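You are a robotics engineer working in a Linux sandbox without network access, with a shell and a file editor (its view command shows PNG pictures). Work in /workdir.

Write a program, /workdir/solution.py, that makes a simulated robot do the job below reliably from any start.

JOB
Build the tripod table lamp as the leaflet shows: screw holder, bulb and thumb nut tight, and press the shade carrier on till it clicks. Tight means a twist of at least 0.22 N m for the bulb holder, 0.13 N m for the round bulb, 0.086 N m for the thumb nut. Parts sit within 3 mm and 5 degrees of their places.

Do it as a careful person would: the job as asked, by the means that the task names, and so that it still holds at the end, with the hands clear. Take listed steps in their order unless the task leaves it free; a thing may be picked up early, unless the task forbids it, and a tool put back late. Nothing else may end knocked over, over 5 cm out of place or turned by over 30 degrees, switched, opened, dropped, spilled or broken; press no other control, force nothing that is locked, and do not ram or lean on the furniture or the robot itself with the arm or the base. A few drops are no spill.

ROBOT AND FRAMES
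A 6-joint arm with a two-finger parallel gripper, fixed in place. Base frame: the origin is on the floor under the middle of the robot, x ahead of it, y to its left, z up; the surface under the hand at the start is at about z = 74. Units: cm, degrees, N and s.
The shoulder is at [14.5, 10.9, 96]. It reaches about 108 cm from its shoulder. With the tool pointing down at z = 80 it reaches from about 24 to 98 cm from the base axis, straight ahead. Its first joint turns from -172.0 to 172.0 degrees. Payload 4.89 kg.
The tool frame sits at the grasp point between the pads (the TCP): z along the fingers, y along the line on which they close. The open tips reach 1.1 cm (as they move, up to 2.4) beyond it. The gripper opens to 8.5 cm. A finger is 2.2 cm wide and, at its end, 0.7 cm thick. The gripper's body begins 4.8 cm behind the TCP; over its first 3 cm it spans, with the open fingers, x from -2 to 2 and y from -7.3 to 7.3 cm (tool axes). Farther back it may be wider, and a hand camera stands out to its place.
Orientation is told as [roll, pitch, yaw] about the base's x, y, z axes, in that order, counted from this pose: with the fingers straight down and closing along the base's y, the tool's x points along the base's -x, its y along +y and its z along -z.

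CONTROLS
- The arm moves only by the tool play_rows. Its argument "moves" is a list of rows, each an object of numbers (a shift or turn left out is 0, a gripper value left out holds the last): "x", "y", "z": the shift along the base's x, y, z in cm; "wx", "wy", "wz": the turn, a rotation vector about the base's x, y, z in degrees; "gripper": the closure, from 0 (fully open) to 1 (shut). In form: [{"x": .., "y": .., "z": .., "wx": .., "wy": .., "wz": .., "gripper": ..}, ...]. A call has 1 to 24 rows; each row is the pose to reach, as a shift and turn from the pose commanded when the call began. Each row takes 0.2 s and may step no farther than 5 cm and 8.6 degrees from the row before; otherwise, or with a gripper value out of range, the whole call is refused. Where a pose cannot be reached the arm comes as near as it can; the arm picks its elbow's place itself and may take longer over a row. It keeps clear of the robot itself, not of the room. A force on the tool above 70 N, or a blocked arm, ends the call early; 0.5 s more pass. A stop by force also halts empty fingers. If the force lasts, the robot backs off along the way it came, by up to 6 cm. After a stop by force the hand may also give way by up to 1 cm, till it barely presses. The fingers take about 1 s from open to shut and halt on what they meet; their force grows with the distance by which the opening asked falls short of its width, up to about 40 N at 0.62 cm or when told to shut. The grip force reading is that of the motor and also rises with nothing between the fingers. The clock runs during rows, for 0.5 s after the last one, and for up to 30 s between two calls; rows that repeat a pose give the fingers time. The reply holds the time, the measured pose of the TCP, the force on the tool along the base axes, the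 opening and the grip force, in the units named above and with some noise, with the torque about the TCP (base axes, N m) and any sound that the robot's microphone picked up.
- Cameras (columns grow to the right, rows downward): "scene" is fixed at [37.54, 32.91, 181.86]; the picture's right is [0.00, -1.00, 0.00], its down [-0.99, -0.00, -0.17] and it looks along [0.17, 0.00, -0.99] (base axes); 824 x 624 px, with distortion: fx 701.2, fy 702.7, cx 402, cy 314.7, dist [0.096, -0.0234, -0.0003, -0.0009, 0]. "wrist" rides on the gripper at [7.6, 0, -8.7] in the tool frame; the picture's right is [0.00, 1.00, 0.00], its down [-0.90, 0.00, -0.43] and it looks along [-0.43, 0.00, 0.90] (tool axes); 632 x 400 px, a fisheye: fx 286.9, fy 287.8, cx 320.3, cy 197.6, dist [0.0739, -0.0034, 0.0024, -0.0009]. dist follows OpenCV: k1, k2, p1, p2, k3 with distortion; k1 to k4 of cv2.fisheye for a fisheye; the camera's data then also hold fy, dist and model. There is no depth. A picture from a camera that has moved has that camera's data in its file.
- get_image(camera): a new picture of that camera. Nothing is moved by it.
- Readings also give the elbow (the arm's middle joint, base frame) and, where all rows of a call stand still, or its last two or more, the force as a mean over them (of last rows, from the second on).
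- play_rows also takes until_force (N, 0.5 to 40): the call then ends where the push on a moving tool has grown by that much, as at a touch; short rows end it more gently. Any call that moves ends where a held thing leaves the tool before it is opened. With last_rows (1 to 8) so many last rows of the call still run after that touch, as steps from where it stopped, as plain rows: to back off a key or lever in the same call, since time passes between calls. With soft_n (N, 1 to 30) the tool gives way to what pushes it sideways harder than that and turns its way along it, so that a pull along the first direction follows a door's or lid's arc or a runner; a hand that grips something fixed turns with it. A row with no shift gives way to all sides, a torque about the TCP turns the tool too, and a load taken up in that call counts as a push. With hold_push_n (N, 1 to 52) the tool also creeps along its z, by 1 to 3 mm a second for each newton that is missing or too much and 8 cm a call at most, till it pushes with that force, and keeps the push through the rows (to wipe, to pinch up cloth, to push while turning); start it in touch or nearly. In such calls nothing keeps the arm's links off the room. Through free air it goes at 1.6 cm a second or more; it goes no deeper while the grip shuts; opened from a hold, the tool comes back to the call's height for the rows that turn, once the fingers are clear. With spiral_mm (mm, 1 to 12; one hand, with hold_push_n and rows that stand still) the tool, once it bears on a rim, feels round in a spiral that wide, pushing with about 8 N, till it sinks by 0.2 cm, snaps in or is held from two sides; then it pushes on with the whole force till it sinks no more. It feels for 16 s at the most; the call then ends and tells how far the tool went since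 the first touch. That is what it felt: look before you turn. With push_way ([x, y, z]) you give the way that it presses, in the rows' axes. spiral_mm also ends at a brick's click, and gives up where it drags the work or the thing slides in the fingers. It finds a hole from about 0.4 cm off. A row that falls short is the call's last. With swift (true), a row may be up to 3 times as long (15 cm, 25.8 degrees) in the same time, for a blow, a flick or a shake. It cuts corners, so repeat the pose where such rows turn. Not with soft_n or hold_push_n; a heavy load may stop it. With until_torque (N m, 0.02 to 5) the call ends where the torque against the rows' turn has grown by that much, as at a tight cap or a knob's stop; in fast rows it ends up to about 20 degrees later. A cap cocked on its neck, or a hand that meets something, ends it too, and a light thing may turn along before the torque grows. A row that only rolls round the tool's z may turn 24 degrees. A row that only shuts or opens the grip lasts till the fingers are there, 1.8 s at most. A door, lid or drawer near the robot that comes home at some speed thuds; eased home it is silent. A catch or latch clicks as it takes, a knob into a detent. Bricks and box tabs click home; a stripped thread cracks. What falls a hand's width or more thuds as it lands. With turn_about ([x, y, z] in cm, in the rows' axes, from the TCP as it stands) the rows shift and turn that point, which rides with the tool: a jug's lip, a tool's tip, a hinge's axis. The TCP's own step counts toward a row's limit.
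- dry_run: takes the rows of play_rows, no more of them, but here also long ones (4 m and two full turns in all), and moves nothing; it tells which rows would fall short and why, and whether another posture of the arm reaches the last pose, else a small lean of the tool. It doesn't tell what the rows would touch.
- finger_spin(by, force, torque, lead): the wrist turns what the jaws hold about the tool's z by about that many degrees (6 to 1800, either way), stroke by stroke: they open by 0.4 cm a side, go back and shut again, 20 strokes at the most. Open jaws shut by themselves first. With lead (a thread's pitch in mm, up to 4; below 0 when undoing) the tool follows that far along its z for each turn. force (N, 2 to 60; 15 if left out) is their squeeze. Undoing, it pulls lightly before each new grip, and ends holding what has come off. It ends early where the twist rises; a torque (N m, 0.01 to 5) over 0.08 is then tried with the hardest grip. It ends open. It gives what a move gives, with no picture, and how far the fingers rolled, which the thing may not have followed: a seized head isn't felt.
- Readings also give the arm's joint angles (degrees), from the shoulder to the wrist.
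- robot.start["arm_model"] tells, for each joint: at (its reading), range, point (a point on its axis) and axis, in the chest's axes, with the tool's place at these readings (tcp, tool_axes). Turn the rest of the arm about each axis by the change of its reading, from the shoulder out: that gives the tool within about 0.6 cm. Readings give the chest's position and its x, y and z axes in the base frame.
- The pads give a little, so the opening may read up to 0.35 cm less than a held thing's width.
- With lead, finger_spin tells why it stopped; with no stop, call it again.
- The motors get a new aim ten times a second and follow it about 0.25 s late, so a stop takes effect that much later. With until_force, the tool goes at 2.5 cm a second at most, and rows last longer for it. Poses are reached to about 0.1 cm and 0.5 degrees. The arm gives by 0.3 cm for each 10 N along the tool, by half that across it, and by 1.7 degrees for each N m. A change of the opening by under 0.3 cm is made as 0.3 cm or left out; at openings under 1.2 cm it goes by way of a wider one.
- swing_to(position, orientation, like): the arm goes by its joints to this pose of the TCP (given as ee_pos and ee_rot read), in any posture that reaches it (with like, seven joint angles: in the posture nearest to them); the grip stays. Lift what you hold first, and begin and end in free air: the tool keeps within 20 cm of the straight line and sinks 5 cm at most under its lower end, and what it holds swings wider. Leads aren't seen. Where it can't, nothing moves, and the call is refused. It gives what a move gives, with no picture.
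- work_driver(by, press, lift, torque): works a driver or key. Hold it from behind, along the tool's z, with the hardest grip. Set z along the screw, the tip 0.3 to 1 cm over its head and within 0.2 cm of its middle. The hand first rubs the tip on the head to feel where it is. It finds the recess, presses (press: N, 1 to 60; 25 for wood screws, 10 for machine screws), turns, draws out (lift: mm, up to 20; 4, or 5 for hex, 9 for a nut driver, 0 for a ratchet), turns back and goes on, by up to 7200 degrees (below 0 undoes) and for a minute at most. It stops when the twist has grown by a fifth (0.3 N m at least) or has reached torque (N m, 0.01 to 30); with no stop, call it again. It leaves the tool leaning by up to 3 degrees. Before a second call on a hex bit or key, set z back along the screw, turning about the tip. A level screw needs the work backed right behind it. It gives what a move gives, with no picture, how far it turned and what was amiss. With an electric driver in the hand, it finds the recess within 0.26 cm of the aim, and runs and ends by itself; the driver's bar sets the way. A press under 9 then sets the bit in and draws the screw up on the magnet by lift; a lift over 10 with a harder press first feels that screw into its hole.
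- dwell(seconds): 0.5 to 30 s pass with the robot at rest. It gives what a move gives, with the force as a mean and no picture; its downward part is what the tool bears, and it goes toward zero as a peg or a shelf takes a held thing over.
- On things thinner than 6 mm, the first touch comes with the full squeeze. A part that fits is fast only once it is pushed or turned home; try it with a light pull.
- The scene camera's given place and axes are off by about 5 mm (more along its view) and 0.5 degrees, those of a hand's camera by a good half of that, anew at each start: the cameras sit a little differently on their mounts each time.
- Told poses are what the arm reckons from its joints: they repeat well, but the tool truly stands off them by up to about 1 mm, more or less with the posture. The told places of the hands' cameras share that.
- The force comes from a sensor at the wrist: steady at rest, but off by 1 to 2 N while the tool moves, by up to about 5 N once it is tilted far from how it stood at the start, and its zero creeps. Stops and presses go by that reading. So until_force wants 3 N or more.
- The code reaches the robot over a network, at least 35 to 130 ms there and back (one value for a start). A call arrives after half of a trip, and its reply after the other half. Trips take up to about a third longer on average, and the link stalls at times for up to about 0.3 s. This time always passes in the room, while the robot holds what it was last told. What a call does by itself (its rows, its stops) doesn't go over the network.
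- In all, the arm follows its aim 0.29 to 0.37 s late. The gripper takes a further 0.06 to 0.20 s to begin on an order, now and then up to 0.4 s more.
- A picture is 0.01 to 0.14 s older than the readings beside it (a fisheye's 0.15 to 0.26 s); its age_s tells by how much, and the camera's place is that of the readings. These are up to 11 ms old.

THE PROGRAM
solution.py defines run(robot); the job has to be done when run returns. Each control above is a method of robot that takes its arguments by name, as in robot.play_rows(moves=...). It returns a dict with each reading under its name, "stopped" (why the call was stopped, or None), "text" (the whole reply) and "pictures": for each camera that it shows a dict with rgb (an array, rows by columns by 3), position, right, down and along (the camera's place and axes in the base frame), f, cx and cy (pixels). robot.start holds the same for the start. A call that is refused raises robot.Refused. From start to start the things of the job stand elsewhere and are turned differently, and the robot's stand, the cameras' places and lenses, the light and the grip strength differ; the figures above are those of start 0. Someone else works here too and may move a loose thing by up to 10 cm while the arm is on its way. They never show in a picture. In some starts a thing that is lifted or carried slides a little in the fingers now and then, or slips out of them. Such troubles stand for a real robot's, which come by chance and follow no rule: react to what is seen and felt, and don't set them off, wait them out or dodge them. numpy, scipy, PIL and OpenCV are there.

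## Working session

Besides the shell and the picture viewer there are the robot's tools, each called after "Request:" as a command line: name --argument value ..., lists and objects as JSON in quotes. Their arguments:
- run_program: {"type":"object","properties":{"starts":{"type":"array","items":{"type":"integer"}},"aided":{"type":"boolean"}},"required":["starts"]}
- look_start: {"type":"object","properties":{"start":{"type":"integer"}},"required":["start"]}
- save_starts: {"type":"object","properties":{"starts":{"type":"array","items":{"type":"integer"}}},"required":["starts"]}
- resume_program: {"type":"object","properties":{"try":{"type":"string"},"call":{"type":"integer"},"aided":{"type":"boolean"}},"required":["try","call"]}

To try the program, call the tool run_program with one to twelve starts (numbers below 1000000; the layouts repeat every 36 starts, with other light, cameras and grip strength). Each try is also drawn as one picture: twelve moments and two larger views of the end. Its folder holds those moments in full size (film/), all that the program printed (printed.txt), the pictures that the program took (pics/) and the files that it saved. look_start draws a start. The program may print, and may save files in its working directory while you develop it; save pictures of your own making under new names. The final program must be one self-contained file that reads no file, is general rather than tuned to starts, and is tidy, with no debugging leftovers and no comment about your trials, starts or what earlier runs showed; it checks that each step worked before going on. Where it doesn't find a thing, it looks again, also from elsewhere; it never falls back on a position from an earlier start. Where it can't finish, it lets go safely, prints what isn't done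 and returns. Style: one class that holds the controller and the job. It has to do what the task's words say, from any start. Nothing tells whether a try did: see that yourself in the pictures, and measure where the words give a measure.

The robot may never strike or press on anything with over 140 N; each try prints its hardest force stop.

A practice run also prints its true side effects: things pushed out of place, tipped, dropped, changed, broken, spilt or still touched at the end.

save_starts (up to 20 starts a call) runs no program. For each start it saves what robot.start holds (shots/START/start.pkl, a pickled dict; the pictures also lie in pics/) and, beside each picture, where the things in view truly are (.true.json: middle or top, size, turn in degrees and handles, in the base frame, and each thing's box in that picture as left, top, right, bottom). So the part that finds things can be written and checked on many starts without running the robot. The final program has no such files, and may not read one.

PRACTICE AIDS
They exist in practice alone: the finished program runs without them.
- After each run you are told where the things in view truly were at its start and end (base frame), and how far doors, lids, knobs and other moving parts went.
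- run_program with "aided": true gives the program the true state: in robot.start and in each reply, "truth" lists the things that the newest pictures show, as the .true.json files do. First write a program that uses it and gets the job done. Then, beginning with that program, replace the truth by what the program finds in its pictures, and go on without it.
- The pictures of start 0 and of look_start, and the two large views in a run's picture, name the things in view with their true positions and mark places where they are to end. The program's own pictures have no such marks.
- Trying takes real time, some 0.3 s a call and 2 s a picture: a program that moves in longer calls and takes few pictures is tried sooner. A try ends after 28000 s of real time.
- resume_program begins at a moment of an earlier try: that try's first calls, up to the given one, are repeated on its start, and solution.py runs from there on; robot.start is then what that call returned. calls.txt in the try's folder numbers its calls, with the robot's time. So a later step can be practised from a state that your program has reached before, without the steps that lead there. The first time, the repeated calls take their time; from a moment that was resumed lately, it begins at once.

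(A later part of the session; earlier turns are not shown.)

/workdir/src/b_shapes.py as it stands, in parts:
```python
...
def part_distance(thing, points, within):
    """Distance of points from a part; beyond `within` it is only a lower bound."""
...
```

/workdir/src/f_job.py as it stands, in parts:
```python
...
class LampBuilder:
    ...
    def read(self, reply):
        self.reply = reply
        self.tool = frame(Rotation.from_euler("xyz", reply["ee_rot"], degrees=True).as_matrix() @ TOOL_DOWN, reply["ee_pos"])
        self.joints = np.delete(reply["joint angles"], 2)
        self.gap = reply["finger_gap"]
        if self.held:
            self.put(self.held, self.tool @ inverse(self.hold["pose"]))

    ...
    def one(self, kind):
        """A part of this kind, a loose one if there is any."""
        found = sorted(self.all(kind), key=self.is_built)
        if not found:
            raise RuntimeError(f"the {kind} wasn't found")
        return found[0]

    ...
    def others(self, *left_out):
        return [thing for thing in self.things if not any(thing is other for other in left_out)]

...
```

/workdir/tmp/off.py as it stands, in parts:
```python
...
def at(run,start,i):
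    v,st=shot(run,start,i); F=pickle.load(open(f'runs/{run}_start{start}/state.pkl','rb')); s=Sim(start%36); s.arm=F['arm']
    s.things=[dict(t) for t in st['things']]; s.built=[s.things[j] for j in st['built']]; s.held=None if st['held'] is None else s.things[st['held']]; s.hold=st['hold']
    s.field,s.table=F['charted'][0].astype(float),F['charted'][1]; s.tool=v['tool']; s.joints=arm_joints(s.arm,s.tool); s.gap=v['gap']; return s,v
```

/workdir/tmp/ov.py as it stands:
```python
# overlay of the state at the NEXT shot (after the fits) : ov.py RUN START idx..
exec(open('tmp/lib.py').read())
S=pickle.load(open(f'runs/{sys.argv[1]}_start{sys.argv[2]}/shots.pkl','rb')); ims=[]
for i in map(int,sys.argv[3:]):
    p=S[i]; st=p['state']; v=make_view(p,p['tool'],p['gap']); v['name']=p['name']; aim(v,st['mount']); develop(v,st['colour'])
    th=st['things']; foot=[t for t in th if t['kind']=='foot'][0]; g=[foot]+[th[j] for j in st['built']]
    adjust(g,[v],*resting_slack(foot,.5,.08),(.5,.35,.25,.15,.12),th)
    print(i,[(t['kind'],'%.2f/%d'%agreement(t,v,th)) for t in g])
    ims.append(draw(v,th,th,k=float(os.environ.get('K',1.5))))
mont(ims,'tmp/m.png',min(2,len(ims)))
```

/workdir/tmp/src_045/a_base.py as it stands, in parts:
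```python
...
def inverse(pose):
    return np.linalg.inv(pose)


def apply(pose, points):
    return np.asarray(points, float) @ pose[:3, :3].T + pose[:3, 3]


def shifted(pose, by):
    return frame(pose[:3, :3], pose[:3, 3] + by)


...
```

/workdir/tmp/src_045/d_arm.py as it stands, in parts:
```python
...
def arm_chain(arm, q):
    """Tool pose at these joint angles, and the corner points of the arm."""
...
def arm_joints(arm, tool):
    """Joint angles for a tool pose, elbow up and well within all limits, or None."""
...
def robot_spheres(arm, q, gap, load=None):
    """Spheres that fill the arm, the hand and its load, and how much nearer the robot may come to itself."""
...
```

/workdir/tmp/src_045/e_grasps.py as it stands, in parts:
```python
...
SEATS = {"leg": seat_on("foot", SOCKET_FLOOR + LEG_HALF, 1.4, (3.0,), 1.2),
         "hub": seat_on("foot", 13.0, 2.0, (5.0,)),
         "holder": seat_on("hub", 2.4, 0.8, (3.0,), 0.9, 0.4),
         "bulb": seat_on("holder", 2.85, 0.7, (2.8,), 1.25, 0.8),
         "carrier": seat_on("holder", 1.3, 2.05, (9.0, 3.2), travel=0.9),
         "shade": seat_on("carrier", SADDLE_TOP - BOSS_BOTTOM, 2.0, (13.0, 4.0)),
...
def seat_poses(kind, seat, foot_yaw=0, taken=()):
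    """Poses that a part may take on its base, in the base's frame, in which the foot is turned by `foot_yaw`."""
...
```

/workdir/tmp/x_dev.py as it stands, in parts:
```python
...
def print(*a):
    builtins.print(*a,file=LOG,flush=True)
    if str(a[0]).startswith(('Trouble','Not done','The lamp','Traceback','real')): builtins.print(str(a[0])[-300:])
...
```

View /workdir/runs/047_start16/film.png

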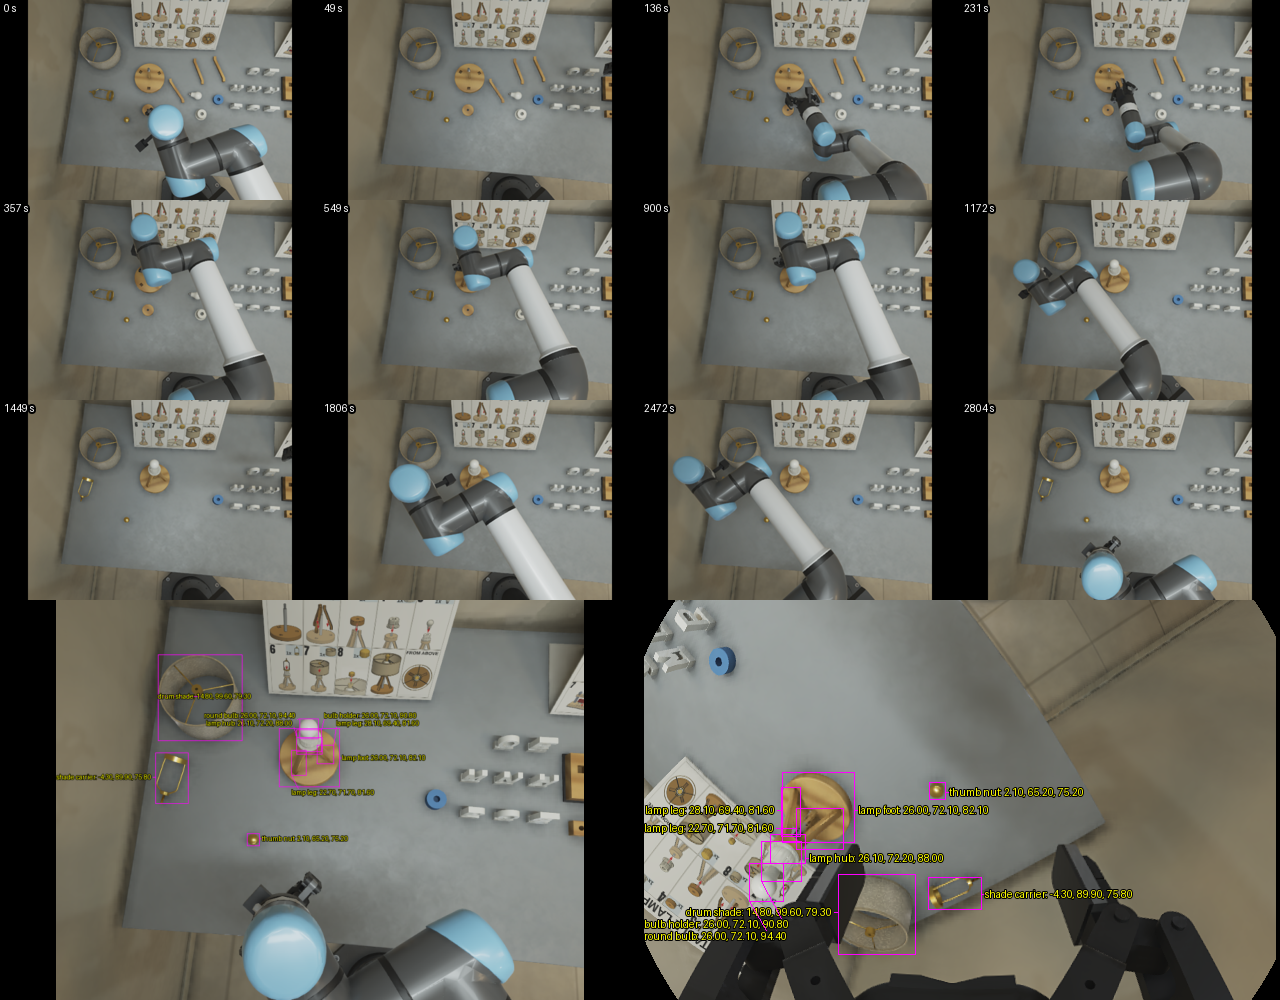

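```bash
cd /workdir && sed -n 151,225p runs/047_start16/log.txt | cut -c1-190; cat tmp/off.py
```

```text
[494 1044s] fit carrier
  [494 1044s] insert carrier
    [494 1044s] pick carrier [ 4. 79. 77.] cost 0.82 q [ 84.  69.  33.  84.  94. -40.]
    [498 1050s] refit carrier ['52'] NO 0.03 moved [0. 0. 0. 0. 0. 0.] err [ 4.16 -6.07 -0.02] tilt 101.3/101
Trouble: the carrier isn't where it was.
[498 1050s] survey
  [545 1150s] refit foot ['64', '63', '53', '66', '61'] OK 0.54 moved [0.03 0.03 0.03 0.   0.   0.  ] err [ 0.02 -0.08  0.05] tilt 0.0/0 yaw 0.9
  [545 1150s] refit shade ['64', '65', '63', '66', '53'] OK 0.71 moved [ 0.03 -0.02  0.    0.    0.    0.56] err [-0.03  0.   -0.01] tilt 0.0/0 yaw 0.6
  [545 1150s] refit stand ['53', '61', '54', '62', '55'] OK 0.81 moved [-0.08 -0.01  0.    0.    0.    0.  ] 
  [545 1150s] refit nut ['64', '65', '66', '53', '54'] OK 0.79 moved [-0.04 -0.01  0.    0.    0.    0.  ] err [-0.07 -0.14  0.  ] tilt 0.0/0
  [545 1150s] search
     foot [26.02 72.02 82.15] err [ 0.02 -0.08  0.05] tilt 0.0/0 yaw 0.9
     shade [14.77 99.6  79.29] err [-0.03  0.   -0.01] tilt 0.0/0 yaw 0.6
     leg [22.64 71.49 81.65] err [-0.06 -0.21  0.05] tilt 180.0/1
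     leg [28.17 69.36 81.65] err [ 0.07 -0.04  0.05] tilt 0.0/179
     leg [27.25 75.21 81.65] err [-0.05  0.01  0.05] tilt 180.0/0
     hub [26.02 72.02 88.05] err [-0.08 -0.18  0.05] tilt 0.0/0
     holder [26.02 72.02 90.84] err [ 0.02 -0.08  0.03] tilt 0.0/0
     stand [42.68 43.38 75.  ] 
     bulb [26.02 72.02 94.45] err [ 0.02 -0.08  0.05] tilt 0.0/0
     nut [ 2.03 65.06 75.2 ] err [-0.07 -0.14  0.  ] tilt 0.0/0
     carrier [-3.94 89.44 75.83] err [-0.04 -0.06  0.03] tilt 101.1/101
     mount [ 0.29  0.01 -0.19  0.19  0.09 -0.1 ]
[555 1189s] fit carrier
  [555 1189s] relay carrier
    [555 1189s] pick carrier [-1. 84. 77.] cost 0.08 q [ 89.  63.  52. 124.  98. -32.]
    [559 1209s] refit carrier ['70'] OK 0.82 moved [-0.04 -0.02  0.15 -0.2  -0.54  0.01] err [-0.07 -0.09  0.13] tilt 101.5/101
    [566 1220s] held gap 5.47 F [-1.6, 1.0, -0.1]
    [566 1220s] set_down
      [569 1227s] hold carrier 71 0.60 -> 0.91 (336) in tool [-0.05  0.1   0.07  0.09 -0.83  0.2 ] err [ 0.07 -0.08  0.15] tilt 99.9/100
      [573 1237s] sink 1.88 of 2.36 True z 77.06 calls 3 F [-1.0, 0.5, 1.9]
      [577 1242s] refit carrier ['72'] OK 0.85 moved [ -0.43   0.6    0.14 -10.99  -6.76   0.1 ] err [ 0.07 -0.1   0.12] tilt 101.6/101
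  [577 1242s] relay carrier
  [577 1242s] clear_round carrier
Trouble: the carrier can't be reached.
[578 1245s] survey
  [626 1349s] refit foot ['84', '85', '73', '83', '86'] OK 0.54 moved [0.02 0.03 0.01 0.   0.   0.  ] err [ 0.04 -0.06  0.06] tilt 0.0/0 yaw 0.9
  [626 1349s] refit shade ['84', '85', '86', '73', '83'] OK 0.64 moved [ 0.    0.04  0.    0.    0.   -0.19] err [-0.03  0.04 -0.01] tilt 0.0/0 yaw 0.4
  [626 1349s] refit stand ['83', '82', '74', '73', '81'] OK 0.88 moved [ 0.01 -0.01  0.    0.    0.    0.  ] 
  [626 1349s] refit nut ['86', '85', '73', '83', '77'] OK 0.76 moved [0.04 0.01 0.   0.   0.   0.  ] err [-0.03 -0.13  0.  ] tilt 0.0/0
  [626 1349s] search
     foot [26.04 72.04 82.16] err [ 0.04 -0.06  0.06] tilt 0.0/0 yaw 0.9
     shade [14.77 99.64 79.29] err [-0.03  0.04 -0.01] tilt 0.0/0 yaw 0.4
     leg [22.67 71.52 81.66] err [-0.03 -0.18  0.06] tilt 180.0/1
     leg [28.19 69.38 81.66] err [ 0.09 -0.02  0.06] tilt 0.0/179
     leg [27.28 75.23 81.66] err [-0.02  0.03  0.06] tilt 180.0/0
     hub [26.04 72.04 88.06] err [-0.06 -0.16  0.06] tilt 0.0/0
     holder [26.04 72.04 90.85] err [ 0.04 -0.06  0.04] tilt 0.0/0
     stand [42.69 43.37 75.  ] 
     bulb [26.04 72.04 94.46] err [ 0.04 -0.06  0.06] tilt 0.0/0
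     nut [ 2.07 65.07 75.2 ] err [-0.03 -0.13  0.  ] tilt 0.0/0
     carrier [-4.25 89.75 75.92] err [ 0.04 -0.15  0.12] tilt 101.4/101
     mount [ 0.29  0.01 -0.19  0.19  0.09 -0.1 ]
[631 1384s] fit carrier
  [631 1384s] relay carrier
  [631 1384s] clear_round carrier
Trouble: the carrier can't be reached.
[632 1396s] survey
  [679 1498s] refit foot ['99', '98', '88', '101', '89'] OK 0.54 moved [-0.05 -0.03  0.01  0.    0.    0.  ] err [-0.   -0.09  0.07] tilt 0.0/0 yaw 0.9
  [679 1498s] refit shade ['99', '100', '98', '88', '89'] OK 0.66 moved [-0.01 -0.04  0.    0.    0.   -0.08] err [-0.04 -0.01 -0.01] tilt 0.0/0 yaw 0.3
  [679 1498s] refit stand ['98', '97', '89', '88', '96'] OK 0.84 moved [0. 0. 0. 0. 0. 0.] 
  [679 1498s] refit nut ['100', '101', '88', '98', '89'] OK 0.76 moved [-0.03 -0.01  0.    0.    0.    0.  ] err [-0.06 -0.14  0.  ] tilt 0.0/0
  [679 1498s] search
     foot [26.   72.01 82.17] err [-0.   -0.09  0.07] tilt 0.0/0 yaw 0.9
     shade [14.76 99.59 79.29] err [-0.04 -0.01 -0.01] tilt 0.0/0 yaw 0.3
     leg [22.62 71.49 81.67] err [-0.08 -0.21  0.07] tilt 180.0/1
     leg [28.14 69.35 81.67] err [ 0.04 -0.05  0.07] tilt 0.0/179
     leg [27.23 75.21 81.67] err [-0.07  0.01  0.07] tilt 180.0/0
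     hub [26.   72.01 88.07] err [-0.1  -0.19  0.07] tilt 0.0/0
     holder [26.   72.01 90.86] err [-0.   -0.09  0.05] tilt 0.0/0
     stand [42.69 43.38 75.  ] 
     bulb [26.   72.01 94.47] err [-0.   -0.09  0.07] tilt 0.0/0
     nut [ 2.04 65.06 75.2 ] err [-0.06 -0.14  0.  ] tilt 0.0/0
     carrier [-4.25 89.81 75.86] err [ 0.04 -0.09  0.06] tilt 101.0/101
     mount [ 0.29  0.01 -0.19  0.19  0.09 -0.1 ]
# offline builder restored from a shot's state
exec(open('tmp/t_sim.py').read().split("if __name__")[0])
def shot(run,start,i,S={}):
    if (run,start) not in S: S[run,start]=pickle.load(open(f'runs/{run}_start{start}/shots.pkl','rb'))
    p=S[run,start][i]; st=p['state']; v=make_view(p,p['tool'],p['gap']); v['name']=p['name']; v['truth']=p['truth']; L=S[run,start][-1]['state']; aim(v,L['mount']); develop(v,L['colour']); return v,st
def at(run,start,i):
    v,st=shot(run,start,i); F=pickle.load(open(f'runs/{run}_start{start}/state.pkl','rb')); s=Sim(start%36); s.arm=F['arm']
    s.things=[dict(t) for t in st['things']]; s.built=[s.things[j] for j in st['built']]; s.held=None if st['held'] is None else s.things[st['held']]; s.hold=st['hold']
    s.field,s.table=F['charted'][0].astype(float),F['charted'][1]; s.tool=v['tool']; s.joints=arm_joints(s.arm,s.tool); s.gap=v['gap']; return s,v
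```

```bash
cd /workdir && cat src/d_arm.py
```

```text
# ---------------------------------------------------------------- arm and clearance

BODY_CORNER, BODY_RADIUS, SELF_MARGIN = (14.0, -6.5), 20.0, 3.0


def arm_layout(start):
    """Link lengths and joint ranges, read from the arm's own description."""
    model = start["arm_model"]
    point = np.array(model["point"]) + start["chest position"]
    tcp = np.array(model["tcp"]) + start["chest position"]
    side = heading(model["at"][0] + 90)
    flat = point - np.outer((point - point[0]) @ side, side)
    return dict(
        base=point[0],
        upper=np.linalg.norm(flat[3] - flat[1]),
        fore=np.linalg.norm(flat[4] - flat[3]),
        link=np.linalg.norm(flat[6] - flat[5] + np.array(model["axis"][6]) * ((flat[5] - flat[6]) @ model["axis"][6])),
        hand=(tcp - point[5]) @ model["axis"][6],
        offset=(point[5] - point[0]) @ side,
        limits=np.delete(np.array(model["range"]), 2, axis=0))


def arm_chain(arm, q):
    """Tool pose at these joint angles, and the corner points of the arm."""
    out, side = heading(q[0]), heading(q[0] + 90)
    a, b, c, d = np.radians([q[1], q[1] + q[2], q[1] + q[2] - q[3], q[4]])
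    elbow = arm["base"] + arm["upper"] * (np.sin(a) * out + np.cos(a) * Z)
    first = elbow + arm["fore"] * (np.sin(b) * out + np.cos(b) * Z)
    link = np.cos(c) * out - np.sin(c) * Z
    second = first + arm["offset"] * side
    third = second + arm["link"] * link
    z = np.cos(d) * side - np.sin(d) * (np.sin(c) * out + np.cos(c) * Z)
    x = turn(z, q[5]) @ -link
    tool = frame(np.column_stack([x, np.cross(z, x), z]), third + arm["hand"] * z)
    return tool, (elbow, first, second, third)


def arm_joints(arm, tool):
    """Joint angles for a tool pose, elbow up and well within all limits, or None."""
    z = tool[:3, 2]
    third = tool[:3, 3] - arm["hand"] * z - arm["base"]
    radius = np.hypot(*third[:2])
    if radius < 1.7 * arm["offset"]:
        return None
    q1 = bearing(third) - np.degrees(np.arcsin(arm["offset"] / radius))
    out, side = heading(q1), heading(q1 + 90)
    pitch = np.arctan2(-z @ out, -z[2])
    link = np.cos(pitch) * out - np.sin(pitch) * Z
    first = third - arm["link"] * link
    reach, rise, a, b = first @ out, first[2], arm["upper"], arm["fore"]
    bend = (reach ** 2 + rise ** 2 - a * a - b * b) / (2 * a * b)
    if not np.cos(np.radians(160)) < bend < np.cos(np.radians(14)):
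        return None
    q3 = np.arccos(bend)
    q2 = np.arctan2(reach, rise) - np.arctan2(b * np.sin(q3), a + b * bend)
    q6 = np.arctan2(np.cross(-link, tool[:3, 0]) @ z, -link @ tool[:3, 0])
    q = np.r_[q1, np.degrees([q2, q3, q2 + q3 - pitch, np.arccos(np.clip(z @ side, -1, 1)), q6])]
    inside = np.all(q > arm["limits"][:, 0] + 3) and np.all(q < arm["limits"][:, 1] - 3)
    return q if inside and 15 < q[4] < 143 else None


def finger_reach(gap):
    """How far the finger tips stand beyond the TCP at this opening."""
    return 1.1 + 5.75 * (np.sqrt(1 - ((gap / 2 - 0.57) / 5.75) ** 2) - 0.765)


def beads(a, b, radius, step=None):
    """A row of spheres (x, y, z, radius) that covers a capsule."""
    n = int(np.ceil(np.linalg.norm(np.subtract(b, a)) / (step or radius))) + 1
    return np.c_[np.linspace(a, b, n), np.full(n, radius)]


@functools.lru_cache(maxsize=None)
def hand_spheres(gap):
    """Spheres that fill the hand, in the tool frame."""
    end, half = finger_reach(gap), gap / 2
    swing = np.radians(40) - np.arcsin((half - 0.57) / 5.75)
    crank = (3.06 + 3.15 * np.cos(swing) + 0.38 * np.sin(swing), -8.35 + 3.15 * np.sin(swing) - 0.38 * np.cos(swing))
    knuckle, hinge = (half + 2.55, end - 5.1), (half + 0.75, end - 4.45)
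    links = [((half + 0.38, end - 0.33), (half + 0.38, end - 3.75), 0.38, (-0.77, 0, 0.77)),
             ((half + 0.75, end - 3.5), knuckle, 0.55, (-0.55, 0.55)),
             (knuckle, crank, 0.6, (-0.8, 0.8)),
             (crank, (3.06, -8.35), 0.7, (0,)),
             (hinge, (1.32, -7.75), 0.6, (-1.35, 0, 1.35))]
    rows = [beads((x, s * a[0], a[1]), (x, s * b[0], b[1]), radius, 0.7)
            for a, b, radius, offsets in links for x in offsets for s in (-1, 1)]
    rows += [beads((0, -1.8, -7.0), (0, 1.8, -7.0), 2.1), beads((0, 0, -10.5), (0, 0, -20), 4.1, 2),
             beads((3, 0, -12), (6.5, 0, -10.7), 1.0), beads((8.2, 0, -10), (8.2, 0, -10), 2.3)]
    rows += [beads((x, y, -8.6), (x, y, -11.2), 1.2) for x in (-4.2, -5.5) for y in (-0.7, 0.7)]
    return np.vstack(rows)


def robot_spheres(arm, q, gap, load=None):
    """Spheres that fill the arm, the hand and its load, and how much nearer the robot may come to itself."""
    tool, (elbow, first, second, third) = arm_chain(arm, q)
    side = second - first
    hand = hand_spheres(round(gap, 1))
    hand = hand if load is None else np.vstack([hand, load])
    hand = np.c_[apply(tool, hand[:, :3]), hand[:, 3]]
    links = np.vstack([beads(arm["base"] + side, elbow + side, 6.0), beads(elbow, first, 5.0)])
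    leeway = min((cdist(hand[:, :3], links[:, :3]) - links[:, 3] - hand[:, 3:]).min() - SELF_MARGIN,
                 *((end[:2] - BODY_CORNER).max() for end in (elbow, elbow + side)),
                 *(np.hypot(*(joint - arm["base"])[:2]) - BODY_RADIUS for joint in (first, second, third)))
    return np.vstack([hand, links[4:], beads(first - 0.15 * side, second, 5.0, 3),
                      beads(second - 0.2 * (third - second), third, 4.7, 3),
                      beads(third - 2 * tool[:3, 2], third + 4 * tool[:3, 2], 4.7, 3)]), leeway


def straight(start, end, step):
    """Poses along a straight line, no more than `step` cm and 7 degrees apart."""
    way = difference(start, end)
    n = int(max(np.linalg.norm(way[:3]) / step, np.linalg.norm(way[3:]) / 7)) + 1
    return [moved(start, way * (i + 1) / n) for i in range(n)]


def joint_distance(a, b):
    """The most, in cm, that the tool can travel between two sets of joint angles."""
    return abs(b - a) @ [1.7, 1.5, 1.1, 0.6, 0.6, 0.4]


def joint_steps(a, b):
    """Joint angles from a to b in steps that move the tool by less than a row may."""
    return np.linspace(a, b, int(joint_distance(a, b) / 4) + 2)[1:]


def cheapest_path(lengths, surcharge):
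    """Nodes on the cheapest way from node 0 to node 1; a link's surcharge is worked out only when it is wanted."""
    priced = set()
    while True:
        total, before = csgraph.dijkstra(lengths, indices=0, return_predecessors=True)
        if total[1] == np.inf:
            return None
        path = [1]
        while path[0]:
            path.insert(0, before[path[0]])
        links = list(zip(path, path[1:]))
        unpriced = [link for link in links[-1:] + links if link not in priced]
        if not unpriced:
            return path
        priced.add(unpriced[0])
        lengths[unpriced[0]] += surcharge(*unpriced[0])


def thinned(start, poses):
    """Leaves out the poses that a row of at most 4 cm and 7 degrees can pass over."""
    kept = [start]
    for pose, following in zip(poses, poses[1:]):
        if not alike(kept[-1], following, 4, 6.9):
            kept.append(pose)
    return kept[1:] + poses[-1:]


def backed(tool, distance):
    return shifted(tool, -distance * tool[:3, 2])


def leaning(azimuth, tilt, roll=0):
    """Orientation of a tool that points down, leant towards an azimuth, then rolled."""
    return turn(Z, azimuth) @ turn(Y, -tilt) @ turn(Z, roll) @ TOOL_DOWN
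```

```bash
cd /workdir && grep -n "" runs/047_start21/log.txt | sed -n 40,215p | grep -v "^[0-9]*:     [a-z]" | cut -c1-175 | grep -v "refit \(shade\|hub\|holder\|stand\|bulb\|nut\|carrier\)"
```

```text
46:[101 230s] fit_leg
47:  [101 230s] insert leg
48:    [101 230s] pick leg [70. -2. 75.] cost 0.30 q [-22.  38. 113. 168.  65. 124.]
49:    [106 247s] refit leg ['30'] OK 0.87 moved [-0.   -0.01  0.   -0.   -0.    0.2 ] err [-0.03  0.05  0.03] tilt 90.0/90
50:    [113 259s] held gap 1.2 F [0.9, 0.6, -0.1]
51:    [118 276s] refit foot ['31'] OK 0.91 moved [ 0.03 -0.08 -0.03  0.    0.    0.04] err [0.   0.05 0.  ] tilt 0.0/0 yaw 0.2
52:    [118 276s] hold leg 31 0.95 -> 0.97 (72) in tool [-0.01 -0.01  0.09  0.05  1.17 -0.01] err [-0.    0.11 -0.06] tilt 21.8/159
53:    [124 290s] sink 2.15 of 3.00 True z 76.69 calls 3 F [1.3, 1.5, 2.3]
54:    [130 299s] sink 0.53 of 1.20 True z 76.51 calls 2 F [1.2, 1.5, 2.4]
55:    [133 304s] sink 0.41 of 0.90 True z 76.50 calls 2 F [0.7, 1.2, 1.6]
56:    [136 310s] sink 0.43 of 1.32 True z 76.46 calls 2 F [2.5, 0.1, 1.5]
57:    [139 314s] sink 0.09 of 0.80 True z 76.54 calls 2 F [1.7, 0.5, 1.7]
58:    [140 316s] stand_up corner [-0.   -0.06  1.19] pivot -0.0 F [0.38 2.53 3.4 ]
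59:    [142 323s] sink 1.15 of 1.60 True z 75.05 calls 2 F [1.3, 1.9, 3.6]
60:  [146 328s] refit leg ['32'] OK 0.87 moved [-0.07 -0.05  0.02  0.64 -0.05  1.75] err [-0.12  0.11  0.02] tilt 0.6/179
61:[146 328s] fit_leg
62:  [146 328s] carry_foot 1.8
63:    [146 328s] pick foot [65. 22. 74.] cost 0.00 q [  8.  25.  95. 120.  90.  18.]
64:    [150 338s] refit foot ['33'] OK 0.73 moved [-0.04  0.09  0.04  0.    0.    0.03] err [-0.04  0.14  0.05] tilt 0.0/0 yaw 0.2
65:    [157 349s] held gap 0.92 F [0.8, 0.1, -13.1]
66:    [161 361s] sink 1.75 of 2.82 True z 74.08 calls 3 F [1.2, 1.1, -10.4]
67:    [165 366s] find_turn foot True 0.77 [  0.01   0.04   0.02   0.     0.   -34.16] err [0.02 0.12 0.02] tilt 0.0/0 yaw -37.3
68:  [165 366s] insert leg
69:    [165 366s] pick leg [ 73. -14.  75.] cost 0.15 q [-16.  55.  65.  93. 112. -38.]
70:    [169 374s] refit leg ['35'] OK 0.93 moved [ 0.01  0.07  0.   -0.    0.    0.07] err [0.03 0.11 0.03] tilt 90.0/90
71:    [176 386s] held gap 1.2 F [0.6, -0.4, -0.2]
72:    [179 392s] refit foot ['36'] OK 0.75 moved [ 0.01  0.09 -0.01  0.    0.   -0.08] err [0.03 0.22 0.01] tilt 0.0/0 yaw -37.3
73:    [179 392s] hold leg 36 0.21 -> 0.95 (78) in tool [0.06 0.13 0.03 0.03 0.5  0.33] err [ 0.07  0.15 -0.04] tilt 158.3/22
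74:    [185 405s] sink 2.12 of 3.00 True z 76.69 calls 3 F [0.5, 0.3, 2.7]
75:    [191 415s] sink 0.40 of 1.20 True z 76.70 calls 2 F [0.4, -0.2, 1.6]
76:    [197 424s] sink 0.35 of 1.20 True z 76.69 calls 2 F [0.0, 0.5, 2.1]
77:    [202 432s] sink 0.42 of 1.20 True z 76.69 calls 2 F [0.1, 0.1, 1.7]
78:    [208 441s] sink 0.40 of 1.20 True z 76.69 calls 2 F [0.6, 0.0, 2.1]
79:    [209 443s] set_down
80:      [212 450s] hold leg 37 0.88 -> 0.99 (75) in tool [-0.04 -0.02  0.03 -0.17  1.16 -0.39] err [-0.03  0.15 -0.02] tilt 88.7/90
81:      [216 460s] sink 1.92 of 2.43 True z 74.85 calls 3 F [0.3, -1.1, 1.2]
82:      [220 466s] refit leg ['38'] OK 0.93 moved [ 0.1   0.02  0.   -0.    0.   -0.02] err [0.02 0.13 0.03] tilt 90.0/90
83:Trouble: the leg doesn't go on.
84:[221 468s] survey
85:  [259 552s] refit foot ['47', '46', '41', '45', '42'] OK 0.63 moved [-0.   -0.05  0.02  0.    0.   12.05] err [0.03 0.16 0.03] tilt 0.0/0 yaw -25.3
93:  [259 552s] refit leg ['45', '44', '42', '41', '43'] OK 0.85 moved [-0.   -0.    0.   -0.   -0.    0.09] err [-0.02  0.14  0.03] tilt 90.0/90
94:  [259 552s] search
107:[273 591s] fit_leg
108:  [273 591s] insert leg
109:    [273 591s] pick leg [62. -1. 75.] cost 0.00 q [-10.  46.  81.  89. 102. -15.]
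110:    [278 606s] refit leg ['54'] OK 0.91 moved [ 0.02  0.02  0.   -0.    0.    0.11] err [-0.    0.17  0.03] tilt 90.0/90
111:    [285 617s] held gap 1.2 F [0.6, -0.3, 0.4]
112:    [288 623s] refit foot ['55'] OK 0.66 moved [-0.02  0.01 -0.01  0.    0.   10.09] err [0.01 0.18 0.02] tilt 0.0/0 yaw -15.2
113:    [288 623s] hold leg 55 0.44 -> 0.89 (81) in tool [ 0.06  0.09  0.03  0.4  -0.24  0.36] err [0.06 0.16 0.03] tilt 158.9/22
114:    [293 635s] sink 2.11 of 3.00 True z 76.68 calls 3 F [0.6, 0.4, 2.1]
115:    [297 643s] sink 0.38 of 1.20 True z 76.70 calls 2 F [1.0, 0.9, 1.8]
116:    [301 650s] sink 0.39 of 1.20 True z 76.70 calls 2 F [0.8, 0.1, 1.5]
117:    [307 659s] sink 0.34 of 1.20 True z 76.67 calls 2 F [0.9, 0.7, 2.2]
118:    [313 668s] sink 0.37 of 1.20 True z 76.67 calls 2 F [0.2, 0.6, 1.5]
119:    [314 670s] set_down
120:      [317 676s] hold leg 56 0.96 -> 0.99 (76) in tool [-0.03 -0.01  0.01  0.31  0.54  0.09] err [0.05 0.1  0.01] tilt 89.7/90
121:      [321 687s] sink 2.02 of 2.42 True z 74.72 calls 3 F [0.8, 0.1, 1.9]
122:      [325 692s] refit leg ['57'] OK 0.90 moved [ 0.07  0.07  0.   -0.   -0.    0.02] err [0.07 0.14 0.03] tilt 90.0/90
123:Trouble: the leg doesn't go on.
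124:[326 695s] survey
125:  [356 756s] refit foot ['64', '65', '60', '59', '61'] OK 0.66 moved [ 0.02 -0.05  0.01  0.    0.    9.5 ] err [0.03 0.12 0.03] tilt 0.0/0 yaw -5.7
133:  [356 756s] refit leg ['62', '61', '63', '60', '59'] OK 0.78 moved [ 0.04 -0.02  0.    0.    0.    0.1 ] err [0.01 0.08 0.03] tilt 90.0/90
134:  [356 756s] search
147:[367 788s] fit_leg
148:  [367 788s] insert leg
149:    [367 788s] pick leg [ 74. -14.  75.] cost 0.15 q [-16.  55.  64.  93. 112. -38.]
150:    [371 799s] refit leg ['70'] OK 0.92 moved [ 0.04  0.07  0.   -0.   -0.    0.04] err [0.06 0.15 0.03] tilt 90.0/90
151:    [377 809s] held gap 1.2 F [0.9, -0.3, -0.8]
152:    [380 815s] refit foot ['71'] OK 0.92 moved [-0.07  0.03 -0.02  0.    0.    5.91] err [-0.04  0.15  0.02] tilt 0.0/0 yaw 0.2
153:    [380 815s] hold leg 71 0.36 -> 0.91 (72) in tool [0.09 0.1  0.05 0.18 0.45 0.4 ] err [ 0.03  0.17 -0.02] tilt 158.7/21
154:    [385 827s] sink 2.07 of 3.00 True z 76.71 calls 2 F [1.2, 1.3, 3.2]
155:    [391 837s] sink 0.58 of 1.20 True z 76.50 calls 2 F [1.3, 1.0, 1.9]
156:    [394 842s] sink 0.39 of 0.90 True z 76.51 calls 2 F [-0.4, 2.0, 1.1]
157:    [397 847s] sink 0.45 of 1.32 True z 76.47 calls 2 F [-0.6, 1.2, 1.7]
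158:    [400 851s] sink 0.01 of 0.80 True z 76.47 calls 2 F [-0.1, 1.6, 0.7]
159:    [401 854s] stand_up corner [ 0.01 -0.01  1.11] pivot -0.0 F [ 0.87 -0.5   1.2 ]
160:    [403 860s] sink 1.16 of 1.60 True z 75.03 calls 2 F [0.6, 0.8, 2.7]
161:  [407 865s] refit leg ['72'] OK 0.81 moved [ 0.03  0.03  0.02 -0.59 -0.25  1.29] err [0.03 0.13 0.04] tilt 179.4/0
162:[407 865s] fit_leg
163:  [407 865s] carry_foot 1.8
164:    [407 865s] pick foot [65. 22. 74.] cost 0.00 q [  8.  25.  95. 120.  90.  35.]
165:    [410 876s] refit foot ['73'] OK 0.66 moved [ 0.03 -0.01  0.    0.    0.   -2.06] err [-0.01  0.13  0.02] tilt 0.0/0 yaw -1.8
166:    [417 888s] held gap 0.96 F [0.0, 1.1, -12.9]
167:    [421 901s] sink 1.77 of 2.89 True z 74.14 calls 3 F [-0.2, -0.1, -11.3]
168:    [425 906s] find_turn foot True 0.65 [ 0.04  0.19  0.01  0.    0.   -5.84] err [-0.03  0.09  0.02] tilt 0.0/0 yaw -0.7
169:  [425 906s] insert leg
170:    [425 906s] pick leg [62. -1. 75.] cost 0.30 q [-11.  39.  92. 104. 100. -18.]
171:    [429 914s] refit leg ['75'] OK 0.93 moved [ 0.03  0.01  0.   -0.   -0.    0.13] err [0.07 0.12 0.03] tilt 90.0/90
172:    [436 926s] held gap 1.2 F [0.3, 0.0, 0.1]
173:    [439 931s] refit foot ['76'] OK 0.86 moved [ 0.01  0.06 -0.    0.    0.   -0.42] err [-0.02  0.15  0.02] tilt 0.0/0 yaw -1.2
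174:    [439 931s] hold leg 76 0.48 -> 0.91 (65) in tool [ 0.04  0.1   0.07  0.07  0.58 -0.09] err [ 0.13  0.07 -0.02] tilt 158.9/21
175:    [443 942s] sink 2.05 of 3.00 True z 76.70 calls 3 F [0.3, 0.7, 1.9]
176:    [449 952s] sink 0.63 of 1.20 True z 76.49 calls 2 F [0.4, 0.5, 1.8]
177:    [452 957s] sink 0.33 of 0.90 True z 76.51 calls 2 F [0.7, 2.4, 0.7]
178:    [455 963s] sink 0.55 of 1.32 True z 76.47 calls 2 F [-2.1, 0.8, 0.7]
179:    [458 967s] sink 0.03 of 0.80 True z 76.57 calls 2 F [-1.1, 1.1, 0.1]
180:    [459 969s] stand_up corner [ 0.2  -0.02  1.21] pivot 1.1 F [-0.71  0.63  1.1 ]
181:      [460] play_rows {'stopped': 'stopped in row 20: the arm was blocked (forearm on something outside); the commanded pose is now the measured one', 'hardest press of ba
182:      [461] play_rows {'stopped': 'stopped in row 10: the force on the tool changed by as much ', 'hardest press of base, trunk or arm so far': '81 N', 'stops so far': 1} 
183:    [461 977s] sink 0.69 of 1.60 True z 75.50 calls 2 F [-4.4, -3.5, -1.2]
184:      [462] play_rows {'hardest press of base, trunk or arm so far': '81 N', 'stops so far': 1} gap 1.2
185:      [463] play_rows {'hardest press of base, trunk or arm so far': '81 N', 'stops so far': 1} gap 1.2
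186:      [464] play_rows {'hardest press of base, trunk or arm so far': '81 N', 'stops so far': 1} gap 1.2
187:      [465] play_rows {'hardest press of base, trunk or arm so far': '81 N', 'stops so far': 1} gap 1.2
188:      [466] play_rows {'stopped': 'stopped in row 11: the force on the tool changed by as much ', 'hardest press of base, trunk or arm so far': '81 N', 'stops so far': 1} 
189:      [467] play_rows {'stopped': 'stopped in row 5: the force on the tool changed by as much a', 'hardest press of base, trunk or arm so far': '81 N', 'stops so far': 1} 
190:    [467 988s] sink 0.46 of 1.20 True z 76.66 calls 2 F [0.5, 0.2, 1.2]
191:      [468] play_rows {'hardest press of base, trunk or arm so far': '81 N', 'stops so far': 1} gap 1.2
192:      [469] play_rows {'hardest press of base, trunk or arm so far': '81 N', 'stops so far': 1} gap 1.2
193:      [470] play_rows {'hardest press of base, trunk or arm so far': '81 N', 'stops so far': 1} gap 1.2
194:      [471] play_rows {'hardest press of base, trunk or arm so far': '81 N', 'stops so far': 1} gap 1.2
195:      [472] play_rows {'stopped': 'stopped in row 13: the force on the tool changed by as much ', 'hardest press of base, trunk or arm so far': '81 N', 'stops so far': 1} 
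196:      [473] play_rows {'stopped': 'stopped in row 5: the force on the tool changed by as much a', 'hardest press of base, trunk or arm so far': '81 N', 'stops so far': 1} 
197:    [473 998s] sink 0.65 of 1.20 True z 76.45 calls 2 F [0.4, -0.3, 1.5]
198:      [474] play_rows {'hardest press of base, trunk or arm so far': '81 N', 'stops so far': 1} gap 1.2
199:      [475] play_rows {'stopped': 'stopped in row 8: the force on the tool changed by as much a', 'hardest press of base, trunk or arm so far': '81 N', 'stops so far': 1} 
200:      [476] play_rows {'stopped': 'stopped in row 4: the force on the tool changed by as much a', 'hardest press of base, trunk or arm so far': '81 N', 'stops so far': 1} 
201:    [476 1003s] sink 0.35 of 0.90 True z 76.49 calls 2 F [-0.1, 1.0, 1.0]
202:      [477] play_rows {'hardest press of base, trunk or arm so far': '81 N', 'stops so far': 1} gap 1.2
203:      [478] play_rows {'stopped': 'stopped in row 3: the force on the tool changed by as much a', 'hardest press of base, trunk or arm so far': '81 N', 'stops so far': 1} 
204:      [479] play_rows {'stopped': 'stopped in row 4: the force on the tool changed by as much a', 'hardest press of base, trunk or arm so far': '81 N', 'stops so far': 1} 
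205:    [479 1006s] sink 0.03 of 1.32 True z 76.48 calls 2 F [-0.5, 0.7, -0.4]
206:      [480] play_rows {'hardest press of base, trunk or arm so far': '81 N', 'stops so far': 1} gap 1.2
207:      [481] play_rows {'stopped': 'stopped in row 4: the force on the tool changed by as much a', 'hardest press of base, trunk or arm so far': '81 N', 'stops so far': 1} 
208:      [482] play_rows {'stopped': 'stopped in row 4: the force on the tool changed by as much a', 'hardest press of base, trunk or arm so far': '81 N', 'stops so far': 1} 
209:    [482 1011s] sink 0.03 of 0.80 True z 76.48 calls 2 F [-0.3, 0.7, 0.5]
210:      [483] play_rows {'hardest press of base, trunk or arm so far': '81 N', 'stops so far': 1} gap 1.2
211:    [483 1013s] stand_up corner [ 0.21 -0.04  1.13] pivot 1.2 F [-0.53 -0.21  1.  ]
212:      [484] play_rows {'stopped': 'stopped in row 19: the arm was blocked (forearm on something outside); the commanded pose is now the measured one', 'hardest press of ba
213:      [485] play_rows {'stopped': 'stopped in row 12: the arm was blocked (forearm on something outside); the commanded pose is now the measured one', 'hardest press of ba
214:    [485 1020s] sink 0.58 of 1.60 True z 75.66 calls 2 F [-3.4, -3.2, 1.1]
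215:      [486] play_rows {'hardest press of base, trunk or arm so far': '82 N', 'stops so far': 3} gap 1.2
```

```bash
cd /workdir && sed -n 455,464p runs/047_start21/calls.txt | cut -c1-400; grep -n "forearm\|leant\|hardest" runs/047_start21/log.txt | cut -c1-300 | sed -n '1,3p;$p'; grep -l "hardest press" runs/04*/log.txt; cat runs/047_start21/printed.txt | tail; ls runs/047_start21/film; python3 tmp/ov.py 047 21 34 76
```

```text
455 962.9 s play_rows
456 964.1 s play_rows
457 965.5 s play_rows
458 966.8 s play_rows
459 969.4 s play_rows
460 973.9 s play_rows
461 976.6 s play_rows
462 978.9 s play_rows
463 980.2 s play_rows
464 982.1 s play_rows
181:      [460] play_rows {'stopped': 'stopped in row 20: the arm was blocked (forearm on something outside); the commanded pose is now the measured one', 'hardest press of base, trunk or arm so far': '76 N', 'stops so far': 1} gap 1.2
182:      [461] play_rows {'stopped': 'stopped in row 10: the force on the tool changed by as much ', 'hardest press of base, trunk or arm so far': '81 N', 'stops so far': 1} gap 1.2
184:      [462] play_rows {'hardest press of base, trunk or arm so far': '81 N', 'stops so far': 1} gap 1.2
985:      [1116] play_rows {'hardest press of base, trunk or arm so far': '82 N', 'stops so far': 5} gap 4.15
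runs/047_start21/log.txt
Trouble: the leg isn't where it was.
Trouble: the leg doesn't go on.
Trouble: the leg doesn't go on.
Trouble: the leg doesn't go on.
The lamp is built.
real 1237 s cpu 101 s mem 320 MB
00_0s.png
01_53s.png
02_124s.png
03_209s.png
04_328s.png
05_508s.png
06_824s.png
07_1026s.png
08_1269s.png
09_1569s.png
10_1973s.png
11_2419s.png
34 [('foot', '0.98/280'), ('leg', '0.06/109')]
76 [('foot', '0.93/305'), ('leg', '0.72/146'), ('leg', '0.00/0')]
```

View /workdir/tmp/m.png

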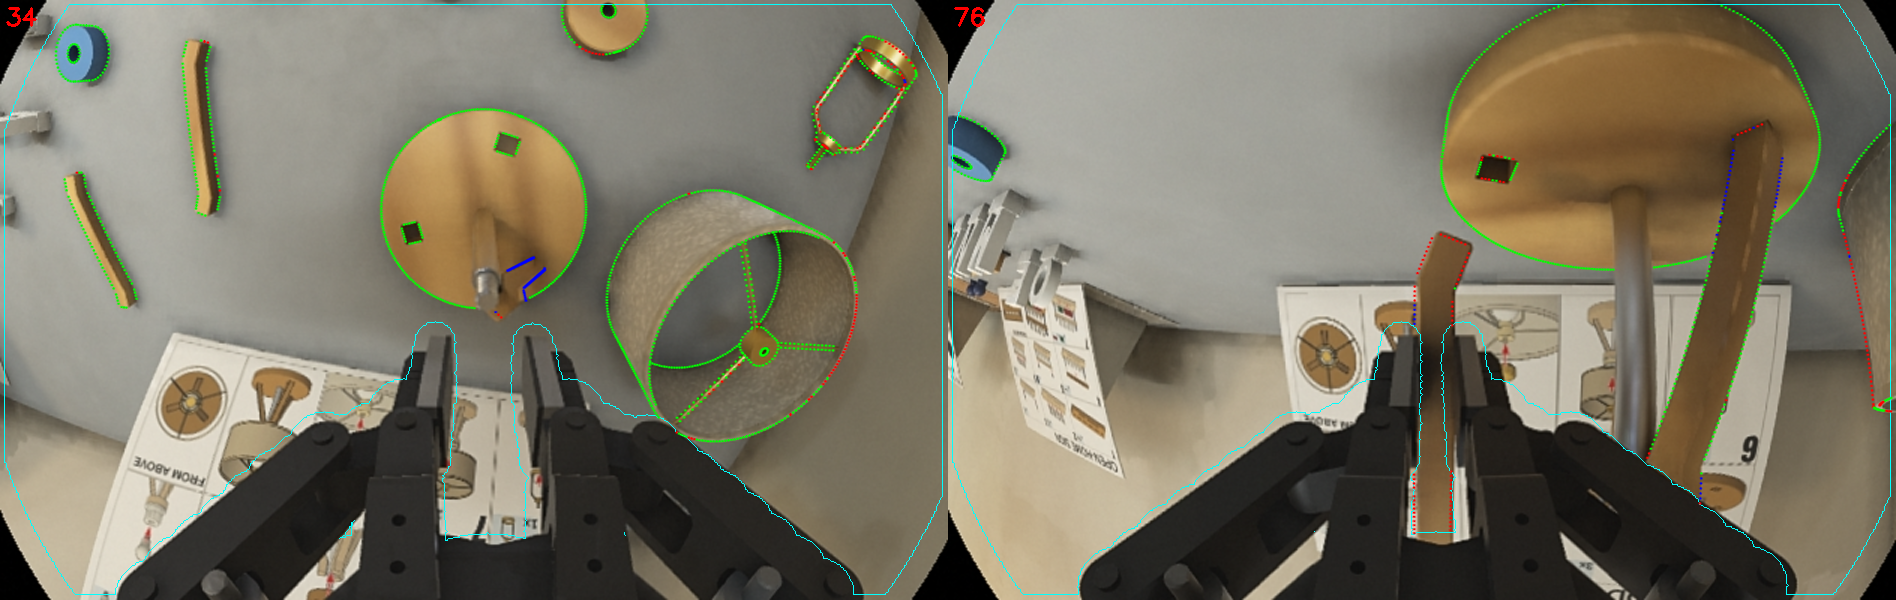

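View /workdir/runs/047_start21/film.png

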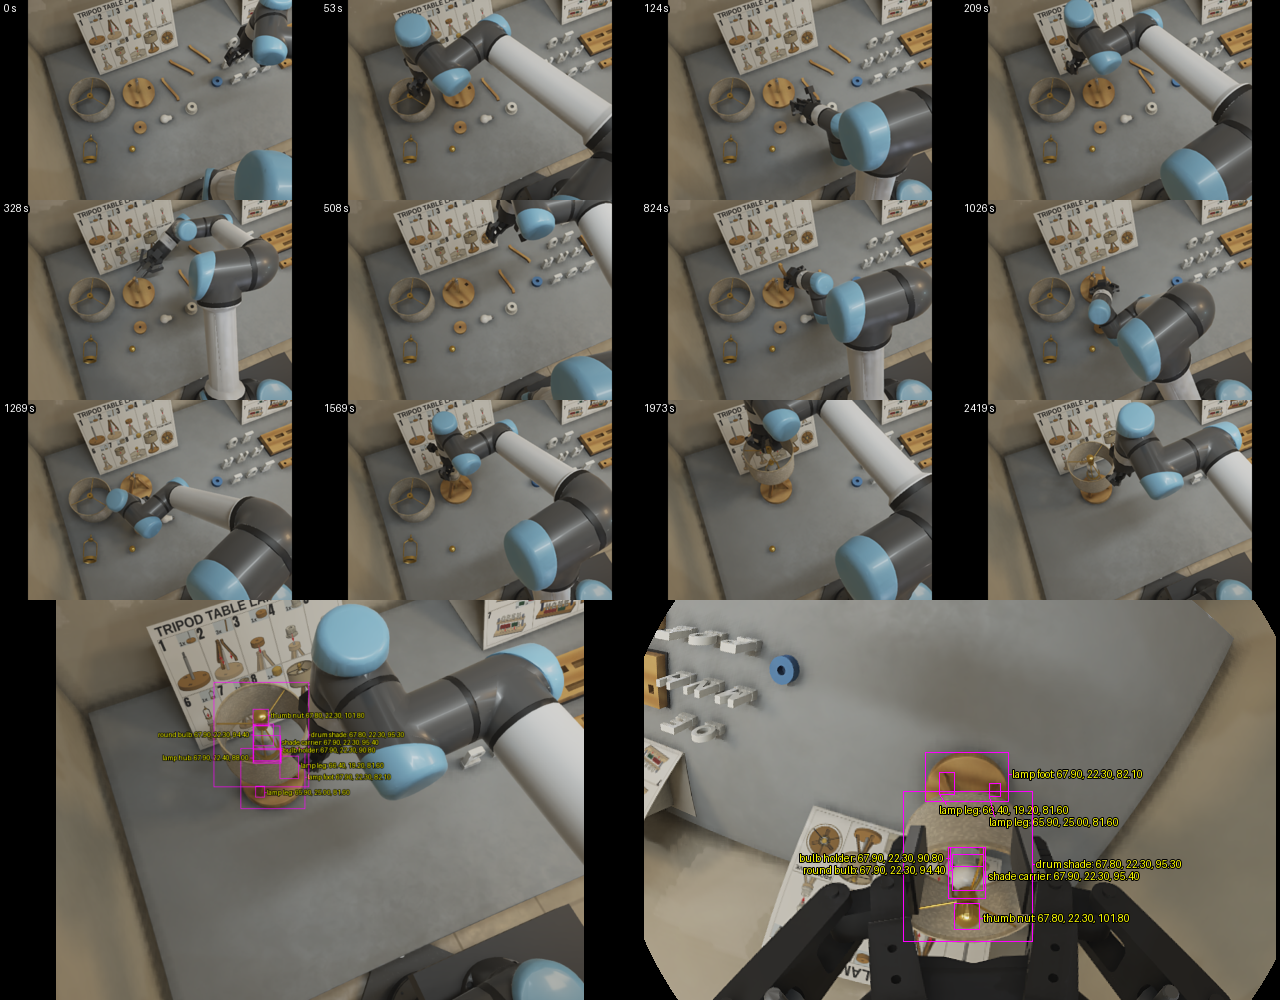

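```bash
cd /workdir && cat > tmp/t1.py <<'E'
exec(open('tmp/off.py').read())
s,v=at('047',21,76)
foot=s.one('foot'); leg=s.held
things=s.others(leg)
taken=[apply(inverse(foot['pose']),l['pose'][:3,3]) for l in s.built]
for pose in seat_poses('leg',SEATS['leg'],0,taken):
  for dz in (0,0.5):
    tool=shifted(foot['pose']@pose@s.hold['pose'],dz*Z); q=arm_joints(s.arm,tool)
    if q is None: continue
    t,(elbow,first,second,third)=arm_chain(s.arm,q)
    print('q',q.round(),'elbow',elbow,'first',first,'second',second,'third',third,'tool',tool[:3,3])
    sp,lee=robot_spheres(s.arm,q,1.2); print('leeway',lee,'low',(sp[:,2]-sp[:,3]).min())
    for th in things: 
        d=part_distance(th,sp[:,:3],sp[:,3]+5)-sp[:,3]; 
        if d.min()<5: print('  ',th['kind'],d.min().round(2),sp[d.argmin()])
E
python3 tmp/t1.py
```

```text
q [ 23.  52. 114. 212. 139.  12.] elbow [ 36.8  13.1 122.2] first [45.3 16.7 84.1] second [40.1 29.  84.1] third [46.6 31.8 91.2] tool [64.1 19.5 80. ]
leeway 1.1519950557905458 low 75.73459346764275
   foot 1.21 [65.6 19.2 78.   0.4]
   leg 0.86 [63.2 24.8 80.9  0.6]
   hub 0.67 [52.1 23.7 78.   2.3]
   bulb 1.72 [46.1 14.8 84.1  5. ]
   nut 3.95 [38.8 28.5 82.7  4.7]
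q [ 23.  51. 115. 211. 139.  12.] elbow [ 36.5  13.  122.6] first [45.3 16.7 84.6] second [40.1 29.  84.6] third [46.6 31.8 91.7] tool [64.1 19.5 80.5]
leeway 1.1519950557905547 low 76.23459346764275
   foot 1.71 [65.6 19.2 78.5  0.4]
   leg 0.91 [63.2 24.8 81.4  0.6]
   hub 1.03 [52.1 23.7 78.5  2.3]
   bulb 2.19 [46.1 14.8 84.6  5. ]
   nut 4.35 [38.8 28.5 83.2  4.7]
   leg 4.9 [66.5 19.3 79.8  0.4]
```

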